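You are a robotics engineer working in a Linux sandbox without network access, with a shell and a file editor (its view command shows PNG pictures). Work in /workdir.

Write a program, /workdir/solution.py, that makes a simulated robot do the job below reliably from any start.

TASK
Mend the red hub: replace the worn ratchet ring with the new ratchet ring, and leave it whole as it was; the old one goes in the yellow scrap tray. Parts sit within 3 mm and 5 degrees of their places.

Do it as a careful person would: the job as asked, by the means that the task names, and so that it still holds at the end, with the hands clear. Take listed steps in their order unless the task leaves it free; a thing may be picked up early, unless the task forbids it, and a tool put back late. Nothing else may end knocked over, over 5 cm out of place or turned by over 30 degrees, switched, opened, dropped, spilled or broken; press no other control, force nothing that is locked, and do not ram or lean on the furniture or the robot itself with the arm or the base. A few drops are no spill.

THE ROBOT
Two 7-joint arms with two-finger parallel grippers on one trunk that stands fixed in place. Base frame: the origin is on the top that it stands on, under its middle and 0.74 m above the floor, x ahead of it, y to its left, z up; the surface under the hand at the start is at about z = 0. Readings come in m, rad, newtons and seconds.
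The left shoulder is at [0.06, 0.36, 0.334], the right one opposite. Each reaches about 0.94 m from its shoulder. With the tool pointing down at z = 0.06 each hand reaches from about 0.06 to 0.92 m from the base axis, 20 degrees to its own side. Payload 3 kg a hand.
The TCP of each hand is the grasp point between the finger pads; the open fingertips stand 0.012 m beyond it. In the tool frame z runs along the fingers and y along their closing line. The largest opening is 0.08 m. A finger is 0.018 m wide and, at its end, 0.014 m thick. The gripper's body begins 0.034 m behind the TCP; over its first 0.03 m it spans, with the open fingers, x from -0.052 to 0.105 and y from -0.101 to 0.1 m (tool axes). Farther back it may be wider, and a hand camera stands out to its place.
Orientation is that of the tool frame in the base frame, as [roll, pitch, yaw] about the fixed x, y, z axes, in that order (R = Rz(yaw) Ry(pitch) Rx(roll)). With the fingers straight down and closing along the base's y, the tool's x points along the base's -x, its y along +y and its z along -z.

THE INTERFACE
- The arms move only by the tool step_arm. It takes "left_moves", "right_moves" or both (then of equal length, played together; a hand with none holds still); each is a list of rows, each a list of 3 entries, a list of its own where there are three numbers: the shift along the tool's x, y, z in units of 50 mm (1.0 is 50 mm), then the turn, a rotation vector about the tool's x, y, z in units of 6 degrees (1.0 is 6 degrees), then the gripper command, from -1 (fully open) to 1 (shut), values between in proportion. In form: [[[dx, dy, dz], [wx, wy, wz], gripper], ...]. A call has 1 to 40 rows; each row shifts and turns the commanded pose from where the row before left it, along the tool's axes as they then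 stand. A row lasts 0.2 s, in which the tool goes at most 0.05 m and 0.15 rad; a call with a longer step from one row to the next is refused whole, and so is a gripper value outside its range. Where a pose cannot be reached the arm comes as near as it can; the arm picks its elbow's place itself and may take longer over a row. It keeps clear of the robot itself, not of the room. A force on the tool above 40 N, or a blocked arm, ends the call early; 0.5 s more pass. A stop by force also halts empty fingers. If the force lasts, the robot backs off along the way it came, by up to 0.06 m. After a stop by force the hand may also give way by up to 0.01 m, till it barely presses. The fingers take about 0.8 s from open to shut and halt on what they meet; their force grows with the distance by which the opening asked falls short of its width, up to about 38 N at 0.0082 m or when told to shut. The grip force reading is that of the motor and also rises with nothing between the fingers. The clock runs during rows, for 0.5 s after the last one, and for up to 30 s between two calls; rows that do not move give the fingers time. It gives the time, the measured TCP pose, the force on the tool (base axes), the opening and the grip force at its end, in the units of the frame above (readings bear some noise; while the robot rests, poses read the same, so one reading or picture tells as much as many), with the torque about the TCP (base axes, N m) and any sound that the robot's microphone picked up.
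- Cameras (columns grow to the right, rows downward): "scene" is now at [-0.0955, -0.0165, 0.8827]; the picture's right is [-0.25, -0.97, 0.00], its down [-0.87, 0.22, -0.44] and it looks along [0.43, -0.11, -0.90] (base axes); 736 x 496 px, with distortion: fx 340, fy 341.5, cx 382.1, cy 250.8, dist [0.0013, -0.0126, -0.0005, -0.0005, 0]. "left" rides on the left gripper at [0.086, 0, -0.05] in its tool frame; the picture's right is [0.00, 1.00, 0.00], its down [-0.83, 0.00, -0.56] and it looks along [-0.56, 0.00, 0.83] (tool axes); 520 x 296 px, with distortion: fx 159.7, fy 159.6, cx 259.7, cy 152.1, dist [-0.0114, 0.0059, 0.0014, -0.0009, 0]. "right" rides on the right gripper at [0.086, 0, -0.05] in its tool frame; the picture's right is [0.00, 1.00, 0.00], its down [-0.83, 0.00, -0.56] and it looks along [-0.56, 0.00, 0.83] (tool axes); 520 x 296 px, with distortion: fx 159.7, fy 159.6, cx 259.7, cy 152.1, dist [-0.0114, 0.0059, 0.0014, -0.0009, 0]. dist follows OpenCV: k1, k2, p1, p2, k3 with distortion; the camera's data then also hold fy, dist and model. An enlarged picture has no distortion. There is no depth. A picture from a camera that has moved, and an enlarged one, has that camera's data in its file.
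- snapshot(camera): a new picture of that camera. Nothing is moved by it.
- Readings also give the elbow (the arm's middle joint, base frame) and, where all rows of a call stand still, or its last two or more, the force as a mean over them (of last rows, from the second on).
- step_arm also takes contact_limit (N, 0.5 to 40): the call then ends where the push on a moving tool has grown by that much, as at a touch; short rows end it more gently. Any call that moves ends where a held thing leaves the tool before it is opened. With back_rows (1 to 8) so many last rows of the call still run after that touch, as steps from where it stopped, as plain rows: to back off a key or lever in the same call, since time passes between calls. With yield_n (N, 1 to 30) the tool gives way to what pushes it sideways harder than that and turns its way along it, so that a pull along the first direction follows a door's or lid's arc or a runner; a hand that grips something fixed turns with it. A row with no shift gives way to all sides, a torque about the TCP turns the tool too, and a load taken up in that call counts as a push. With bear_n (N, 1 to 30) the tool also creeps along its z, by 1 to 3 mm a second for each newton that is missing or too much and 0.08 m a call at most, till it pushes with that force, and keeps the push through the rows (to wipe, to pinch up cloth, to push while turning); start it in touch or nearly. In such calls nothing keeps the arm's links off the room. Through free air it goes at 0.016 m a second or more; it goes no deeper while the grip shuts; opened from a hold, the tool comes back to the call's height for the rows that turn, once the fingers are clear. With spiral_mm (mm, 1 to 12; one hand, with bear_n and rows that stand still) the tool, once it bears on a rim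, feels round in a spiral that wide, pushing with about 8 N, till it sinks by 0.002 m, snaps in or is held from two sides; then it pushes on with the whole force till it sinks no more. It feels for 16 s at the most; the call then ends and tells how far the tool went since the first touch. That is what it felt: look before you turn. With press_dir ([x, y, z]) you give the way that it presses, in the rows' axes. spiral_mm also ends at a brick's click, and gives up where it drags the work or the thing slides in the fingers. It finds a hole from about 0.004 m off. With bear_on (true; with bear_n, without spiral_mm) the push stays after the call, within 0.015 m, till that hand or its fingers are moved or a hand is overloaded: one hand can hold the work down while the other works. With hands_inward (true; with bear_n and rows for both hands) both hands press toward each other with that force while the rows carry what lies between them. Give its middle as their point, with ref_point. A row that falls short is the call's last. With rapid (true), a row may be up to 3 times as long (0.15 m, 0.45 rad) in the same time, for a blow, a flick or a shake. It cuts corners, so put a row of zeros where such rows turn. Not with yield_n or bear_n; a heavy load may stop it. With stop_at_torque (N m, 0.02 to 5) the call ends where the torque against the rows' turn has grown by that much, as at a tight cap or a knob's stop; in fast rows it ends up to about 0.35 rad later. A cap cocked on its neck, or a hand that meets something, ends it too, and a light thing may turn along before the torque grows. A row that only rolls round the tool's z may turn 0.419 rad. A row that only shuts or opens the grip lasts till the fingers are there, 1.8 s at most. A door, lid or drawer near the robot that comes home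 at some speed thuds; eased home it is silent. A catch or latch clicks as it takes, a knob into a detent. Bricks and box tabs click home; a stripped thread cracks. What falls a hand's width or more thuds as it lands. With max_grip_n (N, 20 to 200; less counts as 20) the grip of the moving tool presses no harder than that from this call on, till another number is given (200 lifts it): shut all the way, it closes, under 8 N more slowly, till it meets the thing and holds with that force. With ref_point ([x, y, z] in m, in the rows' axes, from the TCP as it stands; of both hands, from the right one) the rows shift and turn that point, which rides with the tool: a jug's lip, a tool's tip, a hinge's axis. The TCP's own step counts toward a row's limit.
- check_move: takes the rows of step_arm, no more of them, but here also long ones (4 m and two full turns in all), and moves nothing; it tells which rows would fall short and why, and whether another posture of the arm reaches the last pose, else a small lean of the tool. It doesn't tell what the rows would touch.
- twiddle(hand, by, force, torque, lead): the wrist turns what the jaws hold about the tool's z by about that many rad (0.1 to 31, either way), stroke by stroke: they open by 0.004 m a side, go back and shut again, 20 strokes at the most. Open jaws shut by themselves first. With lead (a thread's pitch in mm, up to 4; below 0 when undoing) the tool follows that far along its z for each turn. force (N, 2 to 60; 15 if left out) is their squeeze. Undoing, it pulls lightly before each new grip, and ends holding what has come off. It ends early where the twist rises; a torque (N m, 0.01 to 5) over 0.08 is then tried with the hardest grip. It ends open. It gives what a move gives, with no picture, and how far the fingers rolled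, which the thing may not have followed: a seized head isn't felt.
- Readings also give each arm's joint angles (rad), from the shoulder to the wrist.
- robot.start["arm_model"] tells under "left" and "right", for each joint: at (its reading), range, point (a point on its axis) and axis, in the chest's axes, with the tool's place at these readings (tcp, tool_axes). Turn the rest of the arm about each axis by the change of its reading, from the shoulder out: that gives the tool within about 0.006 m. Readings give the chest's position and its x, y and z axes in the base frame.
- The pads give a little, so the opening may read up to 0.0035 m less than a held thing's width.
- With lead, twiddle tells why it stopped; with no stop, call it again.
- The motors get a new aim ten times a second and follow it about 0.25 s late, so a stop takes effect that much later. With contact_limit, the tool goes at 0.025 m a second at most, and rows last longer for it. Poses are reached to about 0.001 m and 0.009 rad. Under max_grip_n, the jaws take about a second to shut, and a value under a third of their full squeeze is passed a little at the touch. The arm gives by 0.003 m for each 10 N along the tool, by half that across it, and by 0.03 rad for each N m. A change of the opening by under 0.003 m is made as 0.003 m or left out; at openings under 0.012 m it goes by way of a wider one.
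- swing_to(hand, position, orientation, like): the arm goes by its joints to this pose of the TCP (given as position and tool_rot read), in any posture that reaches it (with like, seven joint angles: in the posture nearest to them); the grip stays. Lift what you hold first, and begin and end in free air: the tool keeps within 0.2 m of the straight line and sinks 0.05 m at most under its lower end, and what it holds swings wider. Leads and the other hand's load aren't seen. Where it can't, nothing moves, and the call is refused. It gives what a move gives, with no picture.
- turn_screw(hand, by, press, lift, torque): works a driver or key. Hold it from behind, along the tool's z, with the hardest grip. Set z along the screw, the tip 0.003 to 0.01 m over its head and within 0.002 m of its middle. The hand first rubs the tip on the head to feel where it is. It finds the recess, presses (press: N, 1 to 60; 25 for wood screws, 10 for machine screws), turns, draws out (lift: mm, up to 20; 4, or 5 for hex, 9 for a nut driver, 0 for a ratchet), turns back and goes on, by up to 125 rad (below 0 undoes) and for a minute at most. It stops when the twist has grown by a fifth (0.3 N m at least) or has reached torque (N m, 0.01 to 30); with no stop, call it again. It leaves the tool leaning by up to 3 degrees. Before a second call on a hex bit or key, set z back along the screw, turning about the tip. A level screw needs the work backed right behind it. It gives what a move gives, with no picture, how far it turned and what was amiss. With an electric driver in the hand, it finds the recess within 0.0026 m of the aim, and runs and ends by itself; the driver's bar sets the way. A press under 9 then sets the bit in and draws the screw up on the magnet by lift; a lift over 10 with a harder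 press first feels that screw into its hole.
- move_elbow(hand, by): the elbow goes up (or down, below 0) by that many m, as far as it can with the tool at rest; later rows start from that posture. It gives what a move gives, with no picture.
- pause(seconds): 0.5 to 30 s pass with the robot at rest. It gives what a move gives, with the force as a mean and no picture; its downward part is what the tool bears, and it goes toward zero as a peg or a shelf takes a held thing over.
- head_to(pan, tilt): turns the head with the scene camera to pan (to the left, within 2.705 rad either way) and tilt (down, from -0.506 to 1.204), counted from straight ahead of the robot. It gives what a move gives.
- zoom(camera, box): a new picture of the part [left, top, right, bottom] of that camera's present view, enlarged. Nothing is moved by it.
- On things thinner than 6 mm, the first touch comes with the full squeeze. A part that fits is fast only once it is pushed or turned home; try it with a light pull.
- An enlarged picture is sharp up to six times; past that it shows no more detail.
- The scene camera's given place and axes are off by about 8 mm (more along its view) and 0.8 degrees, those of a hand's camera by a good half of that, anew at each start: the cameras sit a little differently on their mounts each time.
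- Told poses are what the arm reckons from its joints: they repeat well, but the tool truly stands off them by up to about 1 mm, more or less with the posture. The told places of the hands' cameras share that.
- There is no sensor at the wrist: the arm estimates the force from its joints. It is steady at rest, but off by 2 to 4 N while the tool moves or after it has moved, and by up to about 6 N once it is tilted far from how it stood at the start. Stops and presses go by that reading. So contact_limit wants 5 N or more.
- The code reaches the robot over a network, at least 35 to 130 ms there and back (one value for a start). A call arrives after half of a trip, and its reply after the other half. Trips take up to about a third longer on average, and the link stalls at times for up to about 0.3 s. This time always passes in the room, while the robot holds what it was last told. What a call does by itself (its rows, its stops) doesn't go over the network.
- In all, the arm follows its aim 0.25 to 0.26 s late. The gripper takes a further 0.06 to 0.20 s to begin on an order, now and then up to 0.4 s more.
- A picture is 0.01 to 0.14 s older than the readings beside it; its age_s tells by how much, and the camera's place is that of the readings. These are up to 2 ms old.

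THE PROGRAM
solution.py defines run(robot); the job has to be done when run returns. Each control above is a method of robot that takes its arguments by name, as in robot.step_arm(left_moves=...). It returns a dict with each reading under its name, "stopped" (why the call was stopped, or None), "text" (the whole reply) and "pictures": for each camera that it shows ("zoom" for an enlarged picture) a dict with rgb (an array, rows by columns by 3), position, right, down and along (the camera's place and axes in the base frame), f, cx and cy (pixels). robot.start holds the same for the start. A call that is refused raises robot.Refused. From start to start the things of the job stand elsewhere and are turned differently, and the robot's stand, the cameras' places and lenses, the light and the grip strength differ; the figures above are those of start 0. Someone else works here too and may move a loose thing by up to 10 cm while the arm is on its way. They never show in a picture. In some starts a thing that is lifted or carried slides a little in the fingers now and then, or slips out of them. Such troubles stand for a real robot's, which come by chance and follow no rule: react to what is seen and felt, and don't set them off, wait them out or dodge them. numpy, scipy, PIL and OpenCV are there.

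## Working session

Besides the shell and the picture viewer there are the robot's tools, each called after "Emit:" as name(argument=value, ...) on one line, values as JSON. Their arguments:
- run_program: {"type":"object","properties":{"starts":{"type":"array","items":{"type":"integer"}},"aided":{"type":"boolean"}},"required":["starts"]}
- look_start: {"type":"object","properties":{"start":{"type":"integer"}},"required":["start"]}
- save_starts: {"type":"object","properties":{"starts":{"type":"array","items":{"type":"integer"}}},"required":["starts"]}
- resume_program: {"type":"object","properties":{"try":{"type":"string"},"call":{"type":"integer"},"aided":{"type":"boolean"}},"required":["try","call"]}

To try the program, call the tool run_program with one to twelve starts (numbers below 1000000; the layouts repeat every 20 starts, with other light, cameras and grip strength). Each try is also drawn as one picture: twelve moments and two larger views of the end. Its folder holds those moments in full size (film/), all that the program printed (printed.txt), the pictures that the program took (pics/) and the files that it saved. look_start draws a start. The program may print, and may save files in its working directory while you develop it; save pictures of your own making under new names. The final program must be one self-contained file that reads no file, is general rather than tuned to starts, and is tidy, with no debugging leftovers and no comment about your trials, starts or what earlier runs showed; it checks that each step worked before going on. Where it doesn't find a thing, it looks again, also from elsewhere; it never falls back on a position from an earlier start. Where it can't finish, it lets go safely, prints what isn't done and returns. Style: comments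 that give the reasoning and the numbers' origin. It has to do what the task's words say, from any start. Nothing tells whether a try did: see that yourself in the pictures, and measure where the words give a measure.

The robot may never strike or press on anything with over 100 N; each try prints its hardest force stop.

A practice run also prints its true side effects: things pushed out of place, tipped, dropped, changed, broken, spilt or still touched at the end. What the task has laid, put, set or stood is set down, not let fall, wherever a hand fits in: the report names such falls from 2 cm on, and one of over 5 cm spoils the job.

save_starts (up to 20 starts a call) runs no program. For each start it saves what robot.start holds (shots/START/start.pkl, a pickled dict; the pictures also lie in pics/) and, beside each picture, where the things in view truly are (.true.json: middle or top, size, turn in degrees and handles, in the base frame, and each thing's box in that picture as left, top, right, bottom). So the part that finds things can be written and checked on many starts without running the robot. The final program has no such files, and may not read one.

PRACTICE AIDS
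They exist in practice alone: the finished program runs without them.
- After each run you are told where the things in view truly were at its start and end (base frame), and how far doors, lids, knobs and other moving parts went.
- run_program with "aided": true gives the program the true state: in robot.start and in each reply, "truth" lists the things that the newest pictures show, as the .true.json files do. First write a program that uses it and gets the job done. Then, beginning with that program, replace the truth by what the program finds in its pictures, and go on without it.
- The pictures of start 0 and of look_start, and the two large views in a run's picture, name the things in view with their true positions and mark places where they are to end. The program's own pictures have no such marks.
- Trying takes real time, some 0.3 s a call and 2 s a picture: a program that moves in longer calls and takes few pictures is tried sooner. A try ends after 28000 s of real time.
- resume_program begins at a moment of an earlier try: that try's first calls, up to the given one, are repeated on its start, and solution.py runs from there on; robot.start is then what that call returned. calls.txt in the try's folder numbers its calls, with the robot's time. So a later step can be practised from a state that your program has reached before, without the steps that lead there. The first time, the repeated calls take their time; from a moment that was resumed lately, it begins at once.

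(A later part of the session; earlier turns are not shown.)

Emit:
run_program(starts=[108,109,110,111,112,113,114,115], aided=true)

```text
start 108: the program ran to its end; ended at 1245 s after 872 calls; force stops 1, the hardest at 40 N; side effects: none; picture: runs/024_start108/film.png
truly, at the start (base frame, m): new ratchet ring middle [0.331, -0.07, 0.005], turned -160.0 degrees; black freehub body middle [0.31, -0.215, 0.14], turned -90.0 degrees; axle end cap middle [0.31, -0.215, 0.168], turned -90.0 degrees; scrap top [0.42, -0.36, 0.004], turned -90.0 degrees; seventeen-tooth sprocket middle [0.331, -0.485, 0.046], turned 180.0 degrees; twenty-one-tooth sprocket middle [0.332, -0.525, 0.054], turned 180.0 degrees; sprocket cluster middle [0.33, -0.606, 0.072], turned 90.0 degrees; fifteen-tooth sprocket middle [0.33, -0.564, 0.042], turned -90.0 degrees; yellow scrap tray middle [0.42, -0.36, 0.015], turned -90.0 degrees; nineteen-tooth sprocket middle [0.332, -0.645, 0.05], turned 180.0 degrees; sprocket holder middle [0.33, -0.565, 0.019], turned -90.0 degrees; hub service leaflet middle [0.615, -0.271, 0.133], turned -85.0 degrees; bike computer middle [0.49, 0.04, 0.009], turned -90.0 degrees
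truly, at the end (base frame, m): new ratchet ring middle [0.362, -0.135, 0.005], turned -88.0 degrees; ratchet spring middle [0.248, -0.208, 0.004], turned -78.0 degrees; black freehub body middle [0.397, -0.112, 0.02], turned 135.0 degrees; axle end cap middle [0.256, -0.096, 0.008], turned -120.0 degrees; worn ratchet ring middle [0.421, -0.362, 0.019], turned 75.0 degrees; scrap top [0.42, -0.361, 0.004], turned -90.0 degrees
the part slipped out of the fingers
looking for the spring
the part slipped out of the fingers
looking for the worn ring
looking for the worn ring
the part slipped out of the fingers
looking for the new ring
the new ring is no longer where it was
looking for the new ring
the new ring is no longer where it was
looking for the new ring
the new ring is no longer where it was
looking for the new ring
the new ring is no longer where it was
looking for the new ring
the new ring is no longer where it was
the job has stopped: the new ring did not get to the hub
Not done: the new ring has to go on the hub.
Not done: the spring has to go on the hub.
Not done: the freehub body has to go on the hub.
Not done: the end cap has to go on the hub.
Not done: the end cap has to be pressed home.

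start 109: the program ran to its end; ended at 681 s after 555 calls; force stops 0; side effects: hs ring worn was dropped, not set down; picture: runs/024_start109/film.png
truly, at the start (base frame, m): new ratchet ring middle [0.2, -0.145, 0.005], turned 51.0 degrees; black freehub body middle [0.31, -0.215, 0.14], turned -90.0 degrees; axle end cap middle [0.31, -0.215, 0.168], turned -90.0 degrees; scrap top [0.42, -0.36, 0.004], turned -90.0 degrees; sprocket cluster middle [0.33, -0.606, 0.072], turned 90.0 degrees; twenty-one-tooth sprocket middle [0.332, -0.525, 0.054], turned 180.0 degrees; fifteen-tooth sprocket middle [0.33, -0.564, 0.042], turned -90.0 degrees; seventeen-tooth sprocket middle [0.331, -0.485, 0.046], turned 180.0 degrees; nineteen-tooth sprocket middle [0.332, -0.645, 0.05], turned 180.0 degrees; sprocket holder middle [0.33, -0.565, 0.019], turned -90.0 degrees; bike computer middle [0.49, 0.04, 0.009], turned -90.0 degrees; cassette leaflet middle [0.634, -0.755, 0.133], turned -90.0 degrees; yellow scrap tray middle [0.42, -0.36, 0.015], turned -90.0 degrees; hub service leaflet middle [0.588, -0.293, 0.133], turned -91.0 degrees; short silver riser middle [0.38, 0.04, 0.005], turned -90.0 degrees
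truly, at the end (base frame, m): 
the part slipped out of the fingers
looking for the end cap
the part slipped out of the fingers
looking for the freehub body
the part slipped out of the fingers
looking for the worn ring
the worn ring lies where no hand can grip it
looking for the worn ring
the worn ring lies where no hand can grip it
looking for the worn ring
the worn ring lies where no hand can grip it
looking for the worn ring
the worn ring lies where no hand can grip it
looking for the worn ring
the worn ring lies where no hand can grip it
the job has stopped: the worn ring did not get to the tray
Not done: the worn ring has to go in the tray.
Not done: the new ring has to go on the hub.
Not done: the spring has to go on the hub.
Not done: the freehub body has to go on the hub.
Not done: the end cap has to go on the hub.
Not done: the end cap has to be pressed home.

start 110: the program ran to its end; ended at 503 s after 397 calls; force stops 0; side effects: none; picture: runs/024_start110/film.png
truly, at the start (base frame, m): new ratchet ring middle [0.189, -0.042, 0.005], turned 88.0 degrees; black freehub body middle [0.31, -0.115, 0.14], turned -90.0 degrees; axle end cap middle [0.31, -0.115, 0.168], turned -90.0 degrees; scrap top [0.42, -0.26, 0.004], turned -90.0 degrees; sprocket cluster middle [0.33, -0.506, 0.072], turned 90.0 degrees; twenty-one-tooth sprocket middle [0.332, -0.425, 0.054], turned 180.0 degrees; nineteen-tooth sprocket middle [0.332, -0.545, 0.05], turned 180.0 degrees; fifteen-tooth sprocket middle [0.33, -0.464, 0.042], turned -90.0 degrees; hub service leaflet middle [0.633, -0.121, 0.133], turned -90.0 degrees; seventeen-tooth sprocket middle [0.331, -0.385, 0.046], turned 180.0 degrees; sprocket holder middle [0.33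, -0.465, 0.019], turned -90.0 degrees
truly, at the end (base frame, m): new ratchet ring middle [0.046, -0.103, 0.005], turned 92.0 degrees; ratchet spring middle [0.373, 0.0, 0.004], turned -75.0 degrees; black freehub body middle [0.28, 0.011, 0.02], turned -120.0 degrees; axle end cap middle [0.437, -0.084, 0.008], turned -120.0 degrees; worn ratchet ring middle [0.416, -0.261, 0.009], turned -89.0 degrees; scrap top [0.42, -0.26, 0.004], turned -90.0 degrees
the part slipped out of the fingers
looking for the new ring
the part slipped out of the fingers
looking for the new ring
the new ring lies the other way round
the new ring lies the other way round
the new ring lies the other way round
the new ring lies the other way round
the new ring lies the other way round
the job has stopped: the new ring did not get to the hub
Not done: the new ring has to go on the hub.
Not done: the spring has to go on the hub.
Not done: the freehub body has to go on the hub.
Not done: the end cap has to go on the hub.
Not done: the end cap has to be pressed home.

start 111: the program ran to its end; ended at 1017 s after 748 calls; force stops 0; side effects: none; picture: runs/024_start111/film.png
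truly, at the start (base frame, m): new ratchet ring middle [0.26, -0.046, 0.005], turned -178.0 degrees; black freehub body middle [0.31, 0.035, 0.14], turned -90.0 degrees; axle end cap middle [0.31, 0.035, 0.168], turned -90.0 degrees; scrap top [0.42, -0.11, 0.004], turned -90.0 degrees; sprocket cluster middle [0.33, -0.356, 0.072], turned 90.0 degrees; cassette leaflet middle [0.633, -0.505, 0.133], turned -90.0 degrees; twenty-one-tooth sprocket middle [0.332, -0.275, 0.054], turned 180.0 degrees; hub service leaflet middle [0.626, -0.059, 0.133], turned -89.0 degrees
truly, at the end (base frame, m): black freehub body middle [0.31, 0.035, 0.14], turned 117.0 degrees; axle end cap middle [0.514, -0.001, 0.011], turned 16.0 degrees; worn ratchet ring middle [0.417, -0.109, 0.009], turned -90.0 degrees; scrap top [0.42, -0.11, 0.004], turned -90.0 degrees
the part slipped out of the fingers
looking for the end cap
the part slipped out of the fingers
looking for the freehub body
the part slipped out of the fingers
looking for the spring
the end cap lies where no hand can grip it
looking for the end cap
the end cap lies where no hand can grip it
looking for the end cap
the end cap lies where no hand can grip it
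looking for the end cap
the end cap lies where no hand can grip it
looking for the end cap
the end cap lies where no hand can grip it
the job has stopped: the end cap did not get to the hub
Not done: the end cap has to go on the hub.
Not done: the end cap has to be pressed home.

start 112: the program ran to its end; ended at 637 s after 421 calls; force stops 0; side effects: none; picture: runs/024_start112/film.png
truly, at the start (base frame, m): new ratchet ring middle [0.352, -0.008, 0.005], turned 110.0 degrees; black freehub body middle [0.31, -0.115, 0.14], turned -90.0 degrees; axle end cap middle [0.31, -0.115, 0.168], turned -90.0 degrees; scrap top [0.42, -0.26, 0.004], turned -90.0 degrees; twenty-one-tooth sprocket middle [0.332, -0.425, 0.054], turned 180.0 degrees; seventeen-tooth sprocket middle [0.331, -0.385, 0.046], turned 180.0 degrees; sprocket cluster middle [0.33, -0.506, 0.072], turned 90.0 degrees; fifteen-tooth sprocket middle [0.33, -0.464, 0.042], turned -90.0 degrees; yellow scrap tray middle [0.42, -0.26, 0.015], turned -90.0 degrees; nineteen-tooth sprocket middle [0.332, -0.545, 0.05], turned 180.0 degrees; hub service leaflet middle [0.587, -0.17, 0.133], turned -90.0 degrees; sprocket holder middle [0.33, -0.465, 0.019], turned -90.0 degrees; bike computer middle [0.49, 0.14, 0.009], turned -90.0 degrees
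truly, at the end (base frame, m): new ratchet ring middle [0.31, -0.115, 0.124], turned 121.0 degrees; black freehub body middle [0.31, -0.115, 0.14], turned -90.0 degrees; axle end cap middle [0.31, -0.115, 0.168], turned -90.0 degrees; worn ratchet ring middle [0.417, -0.26, 0.009], turned -95.0 degrees; scrap top [0.42, -0.26, 0.004], turned -90.0 degrees
The hub is mended, and the worn ring lies in the scrap tray.

start 113: the program ran to its end; ended at 1688 s after 1091 calls; force stops 0; side effects: tt pad1 was pushed out of place; picture: runs/024_start113/film.png
truly, at the start (base frame, m): new ratchet ring middle [0.21, -0.234, 0.005], turned -153.0 degrees; black freehub body middle [0.31, -0.215, 0.14], turned -90.0 degrees; axle end cap middle [0.31, -0.215, 0.168], turned -90.0 degrees; scrap top [0.42, -0.36, 0.004], turned -90.0 degrees; sprocket cluster middle [0.33, -0.606, 0.072], turned 90.0 degrees; hub service leaflet middle [0.613, -0.245, 0.133], turned -97.0 degrees; twenty-one-tooth sprocket middle [0.332, -0.525, 0.054], turned 180.0 degrees; bike computer middle [0.49, 0.04, 0.009], turned -90.0 degrees; fifteen-tooth sprocket middle [0.33, -0.564, 0.042], turned -90.0 degrees; nineteen-tooth sprocket middle [0.332, -0.645, 0.05], turned 180.0 degrees; seventeen-tooth sprocket middle [0.331, -0.485, 0.046], turned 180.0 degrees; short silver riser middle [0.38, 0.04, 0.005], turned -90.0 degrees; sprocket holder middle [0.33, -0.565, 0.019], turned -90.0 degrees; grey arm pad middle [0.39, 0.127, 0.011], turned -90.0 degrees; tall red riser middle [0.26, 0.04, 0.01], turned -90.0 degrees; cassette leaflet middle [0.634, -0.755, 0.133], turned -90.0 degrees
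truly, at the end (base frame, m): black freehub body middle [0.31, -0.215, 0.14], turned -97.0 degrees; axle end cap middle [0.297, -0.171, 0.021], turned -128.0 degrees; worn ratchet ring middle [0.415, -0.367, 0.009], turned 175.0 degrees; scrap top [0.42, -0.36, 0.004], turned -90.0 degrees
the part slipped out of the fingers
looking for the end cap
the part slipped out of the fingers
looking for the freehub body
the part slipped out of the fingers
looking for the spring
the part slipped out of the fingers
looking for the worn ring
the end cap lies where no hand can grip it
looking for the end cap
the end cap was not found
looking for the end cap
the end cap was not found
looking for the end cap
the end cap was not found
looking for the end cap
the end cap was not found
looking for the end cap
the end cap was not found
the job has stopped: the end cap did not get to the hub
Not done: the end cap has to go on the hub.
Not done: the end cap has to be pressed home.

start 114: the program ran to its end; ended at 1429 s after 945 calls; force stops 0; side effects: none; picture: runs/024_start114/film.png
truly, at the start (base frame, m): new ratchet ring middle [0.374, -0.043, 0.005], turned 1.0 degrees; black freehub body middle [0.31, -0.115, 0.14], turned -90.0 degrees; axle end cap middle [0.31, -0.115, 0.168], turned -90.0 degrees; scrap top [0.42, -0.26, 0.004], turned -90.0 degrees; sprocket cluster middle [0.33, -0.506, 0.072], turned 90.0 degrees; twenty-one-tooth sprocket middle [0.332, -0.425, 0.054], turned 180.0 degrees; seventeen-tooth sprocket middle [0.331, -0.385, 0.046], turned 180.0 degrees; fifteen-tooth sprocket middle [0.33, -0.464, 0.042], turned -90.0 degrees; hub service leaflet middle [0.635, -0.131, 0.133], turned -89.0 degrees; nineteen-tooth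 sprocket middle [0.332, -0.545, 0.05], turned 180.0 degrees; sprocket holder middle [0.33, -0.465, 0.019], turned -90.0 degrees; yellow scrap tray middle [0.42, -0.26, 0.015], turned -90.0 degrees; cassette leaflet middle [0.634, -0.655, 0.133], turned -90.0 degrees; bike computer middle [0.49, 0.14, 0.009], turned -90.0 degrees; short silver riser middle [0.38, 0.14, 0.005], turned -90.0 degrees
truly, at the end (base frame, m): new ratchet ring middle [0.339, 0.015, 0.015], turned -15.0 degrees; ratchet spring middle [0.425, -0.039, 0.013], turned -48.0 degrees; black freehub body middle [0.254, 0.037, 0.02], turned -117.0 degrees; axle end cap middle [0.147, 0.086, 0.008], turned -92.0 degrees; worn ratchet ring middle [0.417, -0.259, 0.009], turned -90.0 degrees; scrap top [0.42, -0.26, 0.004], turned -90.0 degrees
the part slipped out of the fingers
looking for the end cap
the part slipped out of the fingers
looking for the freehub body
the part slipped out of the fingers
looking for the spring
the part slipped out of the fingers
looking for the new ring
looking for the new ring
the job has stopped: there is no place for the new ring
Not done: the new ring has to go on the hub.
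Not done: the spring has to go on the hub.
Not done: the freehub body has to go on the hub.
Not done: the end cap has to go on the hub.
Not done: the end cap has to be pressed home.

start 115: the program ran to its end; ended at 1687 s after 1102 calls; force stops 0; side effects: none; picture: runs/024_start115/film.png
truly, at the start (base frame, m): new ratchet ring middle [0.222, -0.273, 0.005], turned 162.0 degrees; black freehub body middle [0.31, -0.265, 0.14], turned -90.0 degrees; axle end cap middle [0.31, -0.265, 0.168], turned -90.0 degrees; scrap top [0.42, -0.41, 0.004], turned -90.0 degrees; bike computer middle [0.49, -0.01, 0.009], turned -90.0 degrees; hub service leaflet middle [0.599, -0.282, 0.133], turned -93.0 degrees; short silver riser middle [0.38, -0.01, 0.005], turned -90.0 degrees; grey arm pad middle [0.39, 0.077, 0.011], turned -90.0 degrees; seventeen-tooth sprocket middle [0.331, -0.535, 0.046], turned 180.0 degrees; twenty-one-tooth sprocket middle [0.332, -0.575, 0.054], turned 180.0 degrees; yellow scrap tray middle [0.42, -0.41, 0.015], turned -90.0 degrees; sprocket cluster middle [0.33, -0.656, 0.072], turned 90.0 degrees
truly, at the end (base frame, m): new ratchet ring middle [0.309, -0.265, 0.124], turned 166.0 degrees; ratchet spring middle [0.311, -0.266, 0.132], turned -10.0 degrees; black freehub body middle [0.062, 0.245, 0.019], turned 94.0 degrees; axle end cap middle [0.244, -0.036, 0.011], turned -175.0 degrees; worn ratchet ring middle [0.421, -0.408, 0.009], turned 53.0 degrees; scrap top [0.42, -0.41, 0.004], turned -90.0 degrees
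the part slipped out of the fingers
looking for the end cap
the part slipped out of the fingers
looking for the freehub body
the part slipped out of the fingers
looking for the spring
the worn ring is no longer where it was
looking for the worn ring
the part slipped out of the fingers
looking for the new ring
the part slipped out of the fingers
looking for the spring
the part slipped out of the fingers
looking for the freehub body
the freehub body was not found
looking for the freehub body
the freehub body was not found
looking for the freehub body
the freehub body was not found
looking for the freehub body
the freehub body was not found
looking for the freehub body
the freehub body was not found
the job has stopped: the freehub body did not get to the hub
Not done: the freehub body has to go on the hub.
Not done: the end cap has to go on the hub.
Not done: the end cap has to be pressed home.
```

```bash
cd /workdir && python3 dev/build.py final && wc -l solution.py src/*.py && grep -n "dbg\|drop_hook\|truth" solution.py | head; cat dev/build.py; cat dev/drop.py
```

```text
1871 lines
  1871 solution.py
    34 src/a_head.py
    68 src/b_geometry.py
   161 src/c_edges.py
   157 src/d_parts.py
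   270 src/e_arm.py
   253 src/f_bench.py
    99 src/g_grips.py
   455 src/h_job.py
   392 src/i_job2.py
  3760 total
# build.py [final | extra dev files...]; lines ending in '#D' are dev-only
import sys,glob
src=''.join(open(f).read() for f in sorted(glob.glob('/workdir/src/*.py')))
if sys.argv[1:]==['final']:
    src=''.join(l for l in src.splitlines(True) if not l.rstrip().endswith('#D'))
else:
    src+=''.join('\n'+open(f).read() for f in sys.argv[1:])+open('/workdir/dev/rec.py').read()
compile(src,'solution.py','exec'); open('/workdir/solution.py','w').write(src)
print(len(src.splitlines()),'lines')

# ---- dev only
import random as _r
_r.seed()
_JOB=[]; _init=Job.__init__; _TRUTH={}
_NAMES={'end cap':'axle end cap','freehub body':'black freehub body','spring':'ratchet spring','worn ring':'worn ratchet ring','new ring':'new ratchet ring'}
def _i(s,r): _init(s,r); _JOB.append(s)
Job.__init__=_i
def _truth(p,look=False):
    job=_JOB[0]
    if look: job.robot.snapshot(camera='scene')
    for n,k,o in job.robot.log[::-1][:12]:
        if isinstance(o,dict):
            for t in o.get('truth') or []:
                if t['name']==_NAMES[p.name]: return t
def _tell(p,what):
    t=_truth(p)
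    if t and p.pose is not None:
        e=((p.pose@p.middle)[:3,3]-t['centre'])*1000; bad=norm(e)>3 or abs(lean(p.pose)/DEG-t['tilt'])>12 and p.name not in('spring','worn ring')
        if bad or what=='identify': dbg('## WRONG' if bad else '## RIGHT',what,p.name,e.round(1),'lean %.0f'%(lean(p.pose)/DEG),'true',t['centre'],t['tilt'])
    elif p.pose is None: dbg('## MISSED',what,p.name,t and (t['centre'],t['tilt']))
    else: dbg('## NOTRUTH',what,p.name,p.pose[:3,3])
_id=Job.identify; _ch=Job.check
def _identify(s,p,*a,**k):
    ok=_id(s,p,*a,**k); _tell(p,'identify'); return ok
def _check(s,p,*a,**k):
    ok=_ch(s,p,*a,**k); _tell(p,'check'); return ok
Job.identify=_identify; Job.check=_check
_swing=Arm.swing; _DROPS={}
def _sw(s,j):
    ok=_swing(s,j); job=_JOB[0]; p=job.held()
    if p and _DROPS.get(p.name,0)<DROP_N and _r.random()<DROP_P.get(p.name,0) and norm((s.tool-job.bench.hub)[:2,3])>.03:
        _DROPS[p.name]=_DROPS.get(p.name,0)+1; dbg('## DROP',p.name,s.tool[:3,3])
        s.grip=1-2*(s.opening+.006)/OPEN; a=_r.random()*6.283; d=np.array([np.cos(a),np.sin(a),0])*.25; w=np.array([_r.uniform(-1,1),_r.uniform(-1,1),0])*.4
        s.step([[d.tolist(),w.tolist(),1.0],[d.tolist(),w.tolist(),s.grip],[d.tolist(),w.tolist(),s.grip]]+[[(-d).tolist(),(-w).tolist(),s.grip]]*3); s.open_to(0)
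        raise Trouble("the part slipped out of the fingers")
    return ok
Arm.swing=_sw
DROP_N=1
DROP_P={'end cap':.3,'freehub body':.3,'spring':.3,'worn ring':.15,'new ring':.45}
```

```bash
cd /workdir && cat src/a_head.py src/b_geometry.py src/c_edges.py
```

```text
"""Mend the red hub: change its worn ratchet ring for the new one.

The service leaflet gives the order on the upright axle: ratchet ring, spring,
freehub body, end cap. Cap, body and spring are stood on the bench, the worn
ring is laid in the scrap tray, and the hub is built up again with the new ring.

Every place comes from this run's pictures. Each part is measured just before it
is gripped, in the fingers before it is set down, and again where it was left.
A part that is not where it should be is searched for, and stood up if need be.

Lengths are in metres and angles in radians, unless mm or degrees are named.
"""
import collections
import contextlib
import functools
import itertools
import traceback  #D

import cv2
import numpy as np
from numpy.linalg import inv, norm
from scipy.ndimage import binary_opening
from scipy.spatial.transform import Rotation

MM = 0.001
DEG = np.pi / 180


class Trouble(Exception):
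    """A step did not work out. The job looks again and goes on from what it sees."""


class Stuck(Exception):
    """The job cannot go on."""


# ---------------------------------------------------------------- poses
# A pose is a 4 x 4 matrix that takes a thing's own coordinates to the base's.

def frame(axes=np.eye(3), origin=(0, 0, 0)):
    pose = np.eye(4)
    pose[:3, :3], pose[:3, 3] = axes, origin
    return pose


def shift(x=0.0, y=0.0, z=0.0):
    return frame(origin=(x, y, z))


def turn(x=0.0, y=0.0, z=0.0):
    return frame(cv2.Rodrigues(np.array([x, y, z], float))[0])


def nudge(six):
    """The pose for three shifts and a rotation vector."""
    return shift(*six[:3]) @ turn(*six[3:])


def carry(pose, points):
    return np.asarray(points) @ pose[:3, :3].T + pose[:3, 3]


def rotvec(pose):
    return Rotation.from_matrix(pose[:3, :3]).as_rotvec()


def gap(a, b):
    """The distance and the angle between two poses."""
    return norm(a[:3, 3] - b[:3, 3]), norm(rotvec(inv(a) @ b))


def between(a, b, share):
    """The pose that lies this share of the straight way from a to b."""
    pose = a @ turn(*rotvec(inv(a) @ b) * share)
    pose[:3, 3] += (b[:3, 3] - a[:3, 3]) * share
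    return pose


def hand_down(place, yaw=0.0, tilt=0.0):
    """Fingers down. At yaw 0 the camera is on the robot's side of the hand and
    looks ahead; a positive tilt lifts it so that it looks more steeply down."""
    return shift(*place) @ turn(z=yaw) @ turn(y=np.pi + tilt)


def lean(pose):
    """The angle between a pose's z axis and the vertical."""
    return np.arccos(np.clip(pose[2, 2], -1, 1))


def grid(*axes):
    return np.stack(np.meshgrid(*axes, indexing="ij"), -1).reshape(-1, len(axes))


def span(half, step):
    """Even steps from -half to half, with 0 among them."""
    count = int(round(half / step))
    return np.arange(-count, count + 1) * step


def ring_of(radius, z, count=24):
    angle = np.linspace(0, 2 * np.pi, count, endpoint=False)
    return np.c_[radius * np.cos(angle), radius * np.sin(angle), np.full(count, z)]


# ---------------------------------------------------------------- seeing
# Things are measured by laying the edges of their shapes over a picture. The
# hub and all its parts are round, so one kind of shape serves for all of them.

class Shape:
    """A solid of revolution about z, given by its sections as (radius, z) in mm.
    Every corner of a section is a circular edge, and so is a change of colour."""

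    CELL = 0.2 * MM

    def __init__(self, *sections):
        self.sections = [np.array(s, float) * MM for s in sections]
        corners = np.vstack(self.sections)
        self.radius = corners[:, 0].max()
        self.low, self.high = corners[:, 1].min(), corners[:, 1].max()
        solid = np.zeros(self._cell(self.radius, self.high)[::-1] + 4, np.uint8)
        for section in self.sections:
            cv2.fillPoly(solid, [self._cell(*section.T).T.astype(np.int32)], 1)
        # Worn down by two cells, or every edge would be hidden by its own face.
        self.solid = cv2.erode(solid, np.ones((5, 5), np.uint8)) > 0

    def _cell(self, radius, z):
        return np.rint(np.array([radius, z - self.low + 3 * self.CELL]) / self.CELL).astype(int)

    def hides(self, points, eye):
        ray = eye - points
        ray /= norm(ray, axis=1, keepdims=True)
        steps = np.linspace(0.1, 1, 60) ** 2 * np.hypot(2 * self.radius, self.high - self.low)
        way = points[:, None] + steps[:, None] * ray[:, None]
        col, row = self._cell(np.hypot(way[..., 0], way[..., 1]), way[..., 2])
        rows, cols = self.solid.shape
        return self.solid[np.clip(row, 0, rows - 1), np.clip(col, 0, cols - 1)].any(1)

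    def edges(self, eye, step=1.5 * MM):
        """Points and tangents of the circles and outlines that show from eye."""
        points, tangents = [], []
        for section in self.sections:
            for (r, z), (dr, dz) in zip(section, np.roll(section, -1, 0) - section):
                angle = np.linspace(0, 2 * np.pi, int(2 * np.pi * r / step), endpoint=False)
                points.append(np.c_[r * np.cos(angle), r * np.sin(angle), z + 0 * angle])
                tangents.append(np.c_[-np.sin(angle), np.cos(angle), 0 * angle])
                if dz < 2 * step:
                    continue
                graze = (r + dr / dz * (eye[2] - z)) / np.hypot(*eye[:2])
                for side in (-1, 1) if abs(graze) < 1 else ():
                    angle = np.arctan2(eye[1], eye[0]) + side * np.arccos(graze)
                    way = np.array([dr * np.cos(angle), dr * np.sin(angle), dz])
                    share = np.arange(step / 2, dz, step)[:, None] / dz
                    points.append([r * np.cos(angle), r * np.sin(angle), z] + share * way)
                    tangents.append(way / norm(way) + 0 * share)
        points, tangents = np.vstack(points), np.vstack(tangents)
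        seen = ~self.hides(points, eye)
        return points[seen], tangents[seen]

    def skin(self, eye):
        """Points in the middle of the faces that show from eye."""
        middles = np.vstack([(s + np.roll(s, 1, 0)) / 2 for s in self.sections])
        points = np.vstack([ring_of(*middle) for middle in middles])
        return points[~self.hides(points, eye)]


class View:
    """An enlarged (so undistorted) picture with its camera's pose."""

    def __init__(self, picture, camera, tool=None):
        self.rgb, self.focal = picture["rgb"], picture["f"]
        self.middle = np.array([picture["cx"], picture["cy"]])
        self.size = np.array(self.rgb.shape[1::-1])
        self.camera, self.tool = camera, tool
        self.grey = None                # the bench's colour in this camera
        # The root evens out the contrast between dark and bright things.
        self.smooth = cv2.GaussianBlur(np.sqrt(self.rgb.astype(np.float32) / 255), (0, 0), 1.0)
        gx, gy = (cv2.Sobel(self.smooth, cv2.CV_32F, *d, scale=1 / 8) for d in ((1, 0), (0, 1)))
        # Edge direction as a doubled angle, so that light-dark equals dark-light.
        field = np.dstack([(gx * gx - gy * gy).mean(2), (2 * gx * gy).mean(2)])
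        self.slope = np.sqrt((gx * gx + gy * gy).mean(2))
        self.grain = float(np.percentile(self.slope, 25))
        self.fields = {0: field / (self.slope[..., None] ** 2 + (4 * self.grain) ** 2)}

    def pixels(self, points):
        """Where points given in the camera's own frame show."""
        return self.middle + self.focal * points[..., :2] / np.maximum(points[..., 2:], MM)

    def project(self, points):
        return self.pixels(carry(inv(self.camera), points))

    def on_level(self, pixels, z):
        """The points at height z that show at these pixels."""
        flat = (np.asarray(pixels, float) - self.middle) / self.focal
        ray = np.append(flat, np.ones_like(flat[..., :1]), -1) @ self.camera[:3, :3].T
        eye = self.camera[:3, 3]
        return eye + ray * (z - eye[2]) / np.minimum(ray[..., 2:], -1e-3)

    def holds(self, pixels, border=2):
        return ((pixels >= border) & (pixels < self.size - border)).all(-1)

    def trace(self, pose, points, tangents):
        """Pixels and unit normals of edges, their pose given in the camera's frame."""
        pixels = self.pixels(carry(pose, points))
        way = self.pixels(carry(pose, points + 0.1 * MM * tangents)) - pixels
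        return pixels, way[:, ::-1] * [1, -1] / (norm(way, axis=1, keepdims=True) + 1e-9)

    def agreement(self, pose, points, tangents, moves=np.zeros((1, 3)), blur=0):
        """How well the picture's edges run along these (0 for chance, 1 at best),
        for each of the moves, which are shifts in the camera's frame."""
        normals = self.trace(pose, points, tangents)[1]
        doubled = np.c_[normals[:, 0] ** 2 - normals[:, 1] ** 2, 2 * normals.prod(1)]
        if blur not in self.fields:
            self.fields[blur] = cv2.GaussianBlur(self.fields[0], (0, 0), blur)
        field = self.fields[blur]
        points = carry(pose, points).astype(np.float32)
        batches = np.array_split(moves.astype(np.float32), len(moves) // 5000 + 1)
        return np.concatenate([
            (sample(field, self.pixels(points + batch[:, None])) * doubled).sum(2).mean(1)
            for batch in batches])

    def offsets(self, pixels, normals, reach):
        """How far along its normal the nearest good edge lies from each pixel,
        and a weight from 0 to 1 for how clear that edge is."""
        steps = span(reach + 1, 0.5)
        line = sample(self.smooth, pixels[:, None] + steps[:, None] * normals[:, None])
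        slope = np.sqrt(((line[:, 2:] - line[:, :-2]) ** 2).mean(2))
        left, mid, right = slope[:, :-2], slope[:, 1:-1], slope[:, 2:]
        clear = mid ** 2 / (mid ** 2 + (5 * self.grain) ** 2) * (mid >= left) * (mid > right)
        steps = steps[2:-2]
        best = (clear * mid ** 0.3 * np.exp(-(steps / reach) ** 2)).argmax(1)
        a, b, c, weight = (v[np.arange(len(best)), best] for v in (left, mid, right, clear))
        peak = steps[best] + 0.25 * (c - a) / np.maximum(2 * b - a - c, 1e-6) * (weight > 0)
        return peak, weight * self.holds(pixels, reach + 1)


def sample(image, pixels):
    return cv2.remap(image, pixels.astype(np.float32), None, cv2.INTER_LINEAR)


def fit(model, start, spread, reaches=(6, 4, 3, 2, 2, 1.5), prior=None):
    """Refine the numbers of a model until its edges lie on those of the pictures.

    model(numbers) lists (view, pose in that camera's frame, points, tangents).
    Each number is drawn to its prior value, within about its spread."""
    numbers, spread = np.array(start, float), np.array(spread, float)
    prior = numbers.copy() if prior is None else prior
    for reach in reaches:
        edges = model(numbers)
        traced = [view.trace(*rest) for view, *rest in edges]
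        found = [edge[0].offsets(*t, reach) for edge, t in zip(edges, traced)]
        pixels, normals, miss, weight = map(np.concatenate, (*zip(*traced), *zip(*found)))
        slopes = []
        for change in np.diag(spread) * 0.01:
            moved = [v.pixels(carry(pose, p)) for v, pose, p, _ in model(numbers + change)]
            slopes.append(((np.vstack(moved) - pixels) * normals).sum(1) / 0.01)
        slopes, step = np.array(slopes), np.zeros(len(numbers))
        for _ in range(4):
            # Cauchy weights let stray edges go; 0.3 because neighbours err alike.
            trust = 0.3 * weight / (1 + ((miss - step @ slopes) / (0.4 * reach)) ** 2)
            step = np.linalg.solve(slopes * trust @ slopes.T + np.eye(len(step)),
                                   slopes @ (trust * miss) + (prior - numbers) / spread)
        numbers += step * spread
    return numbers
```

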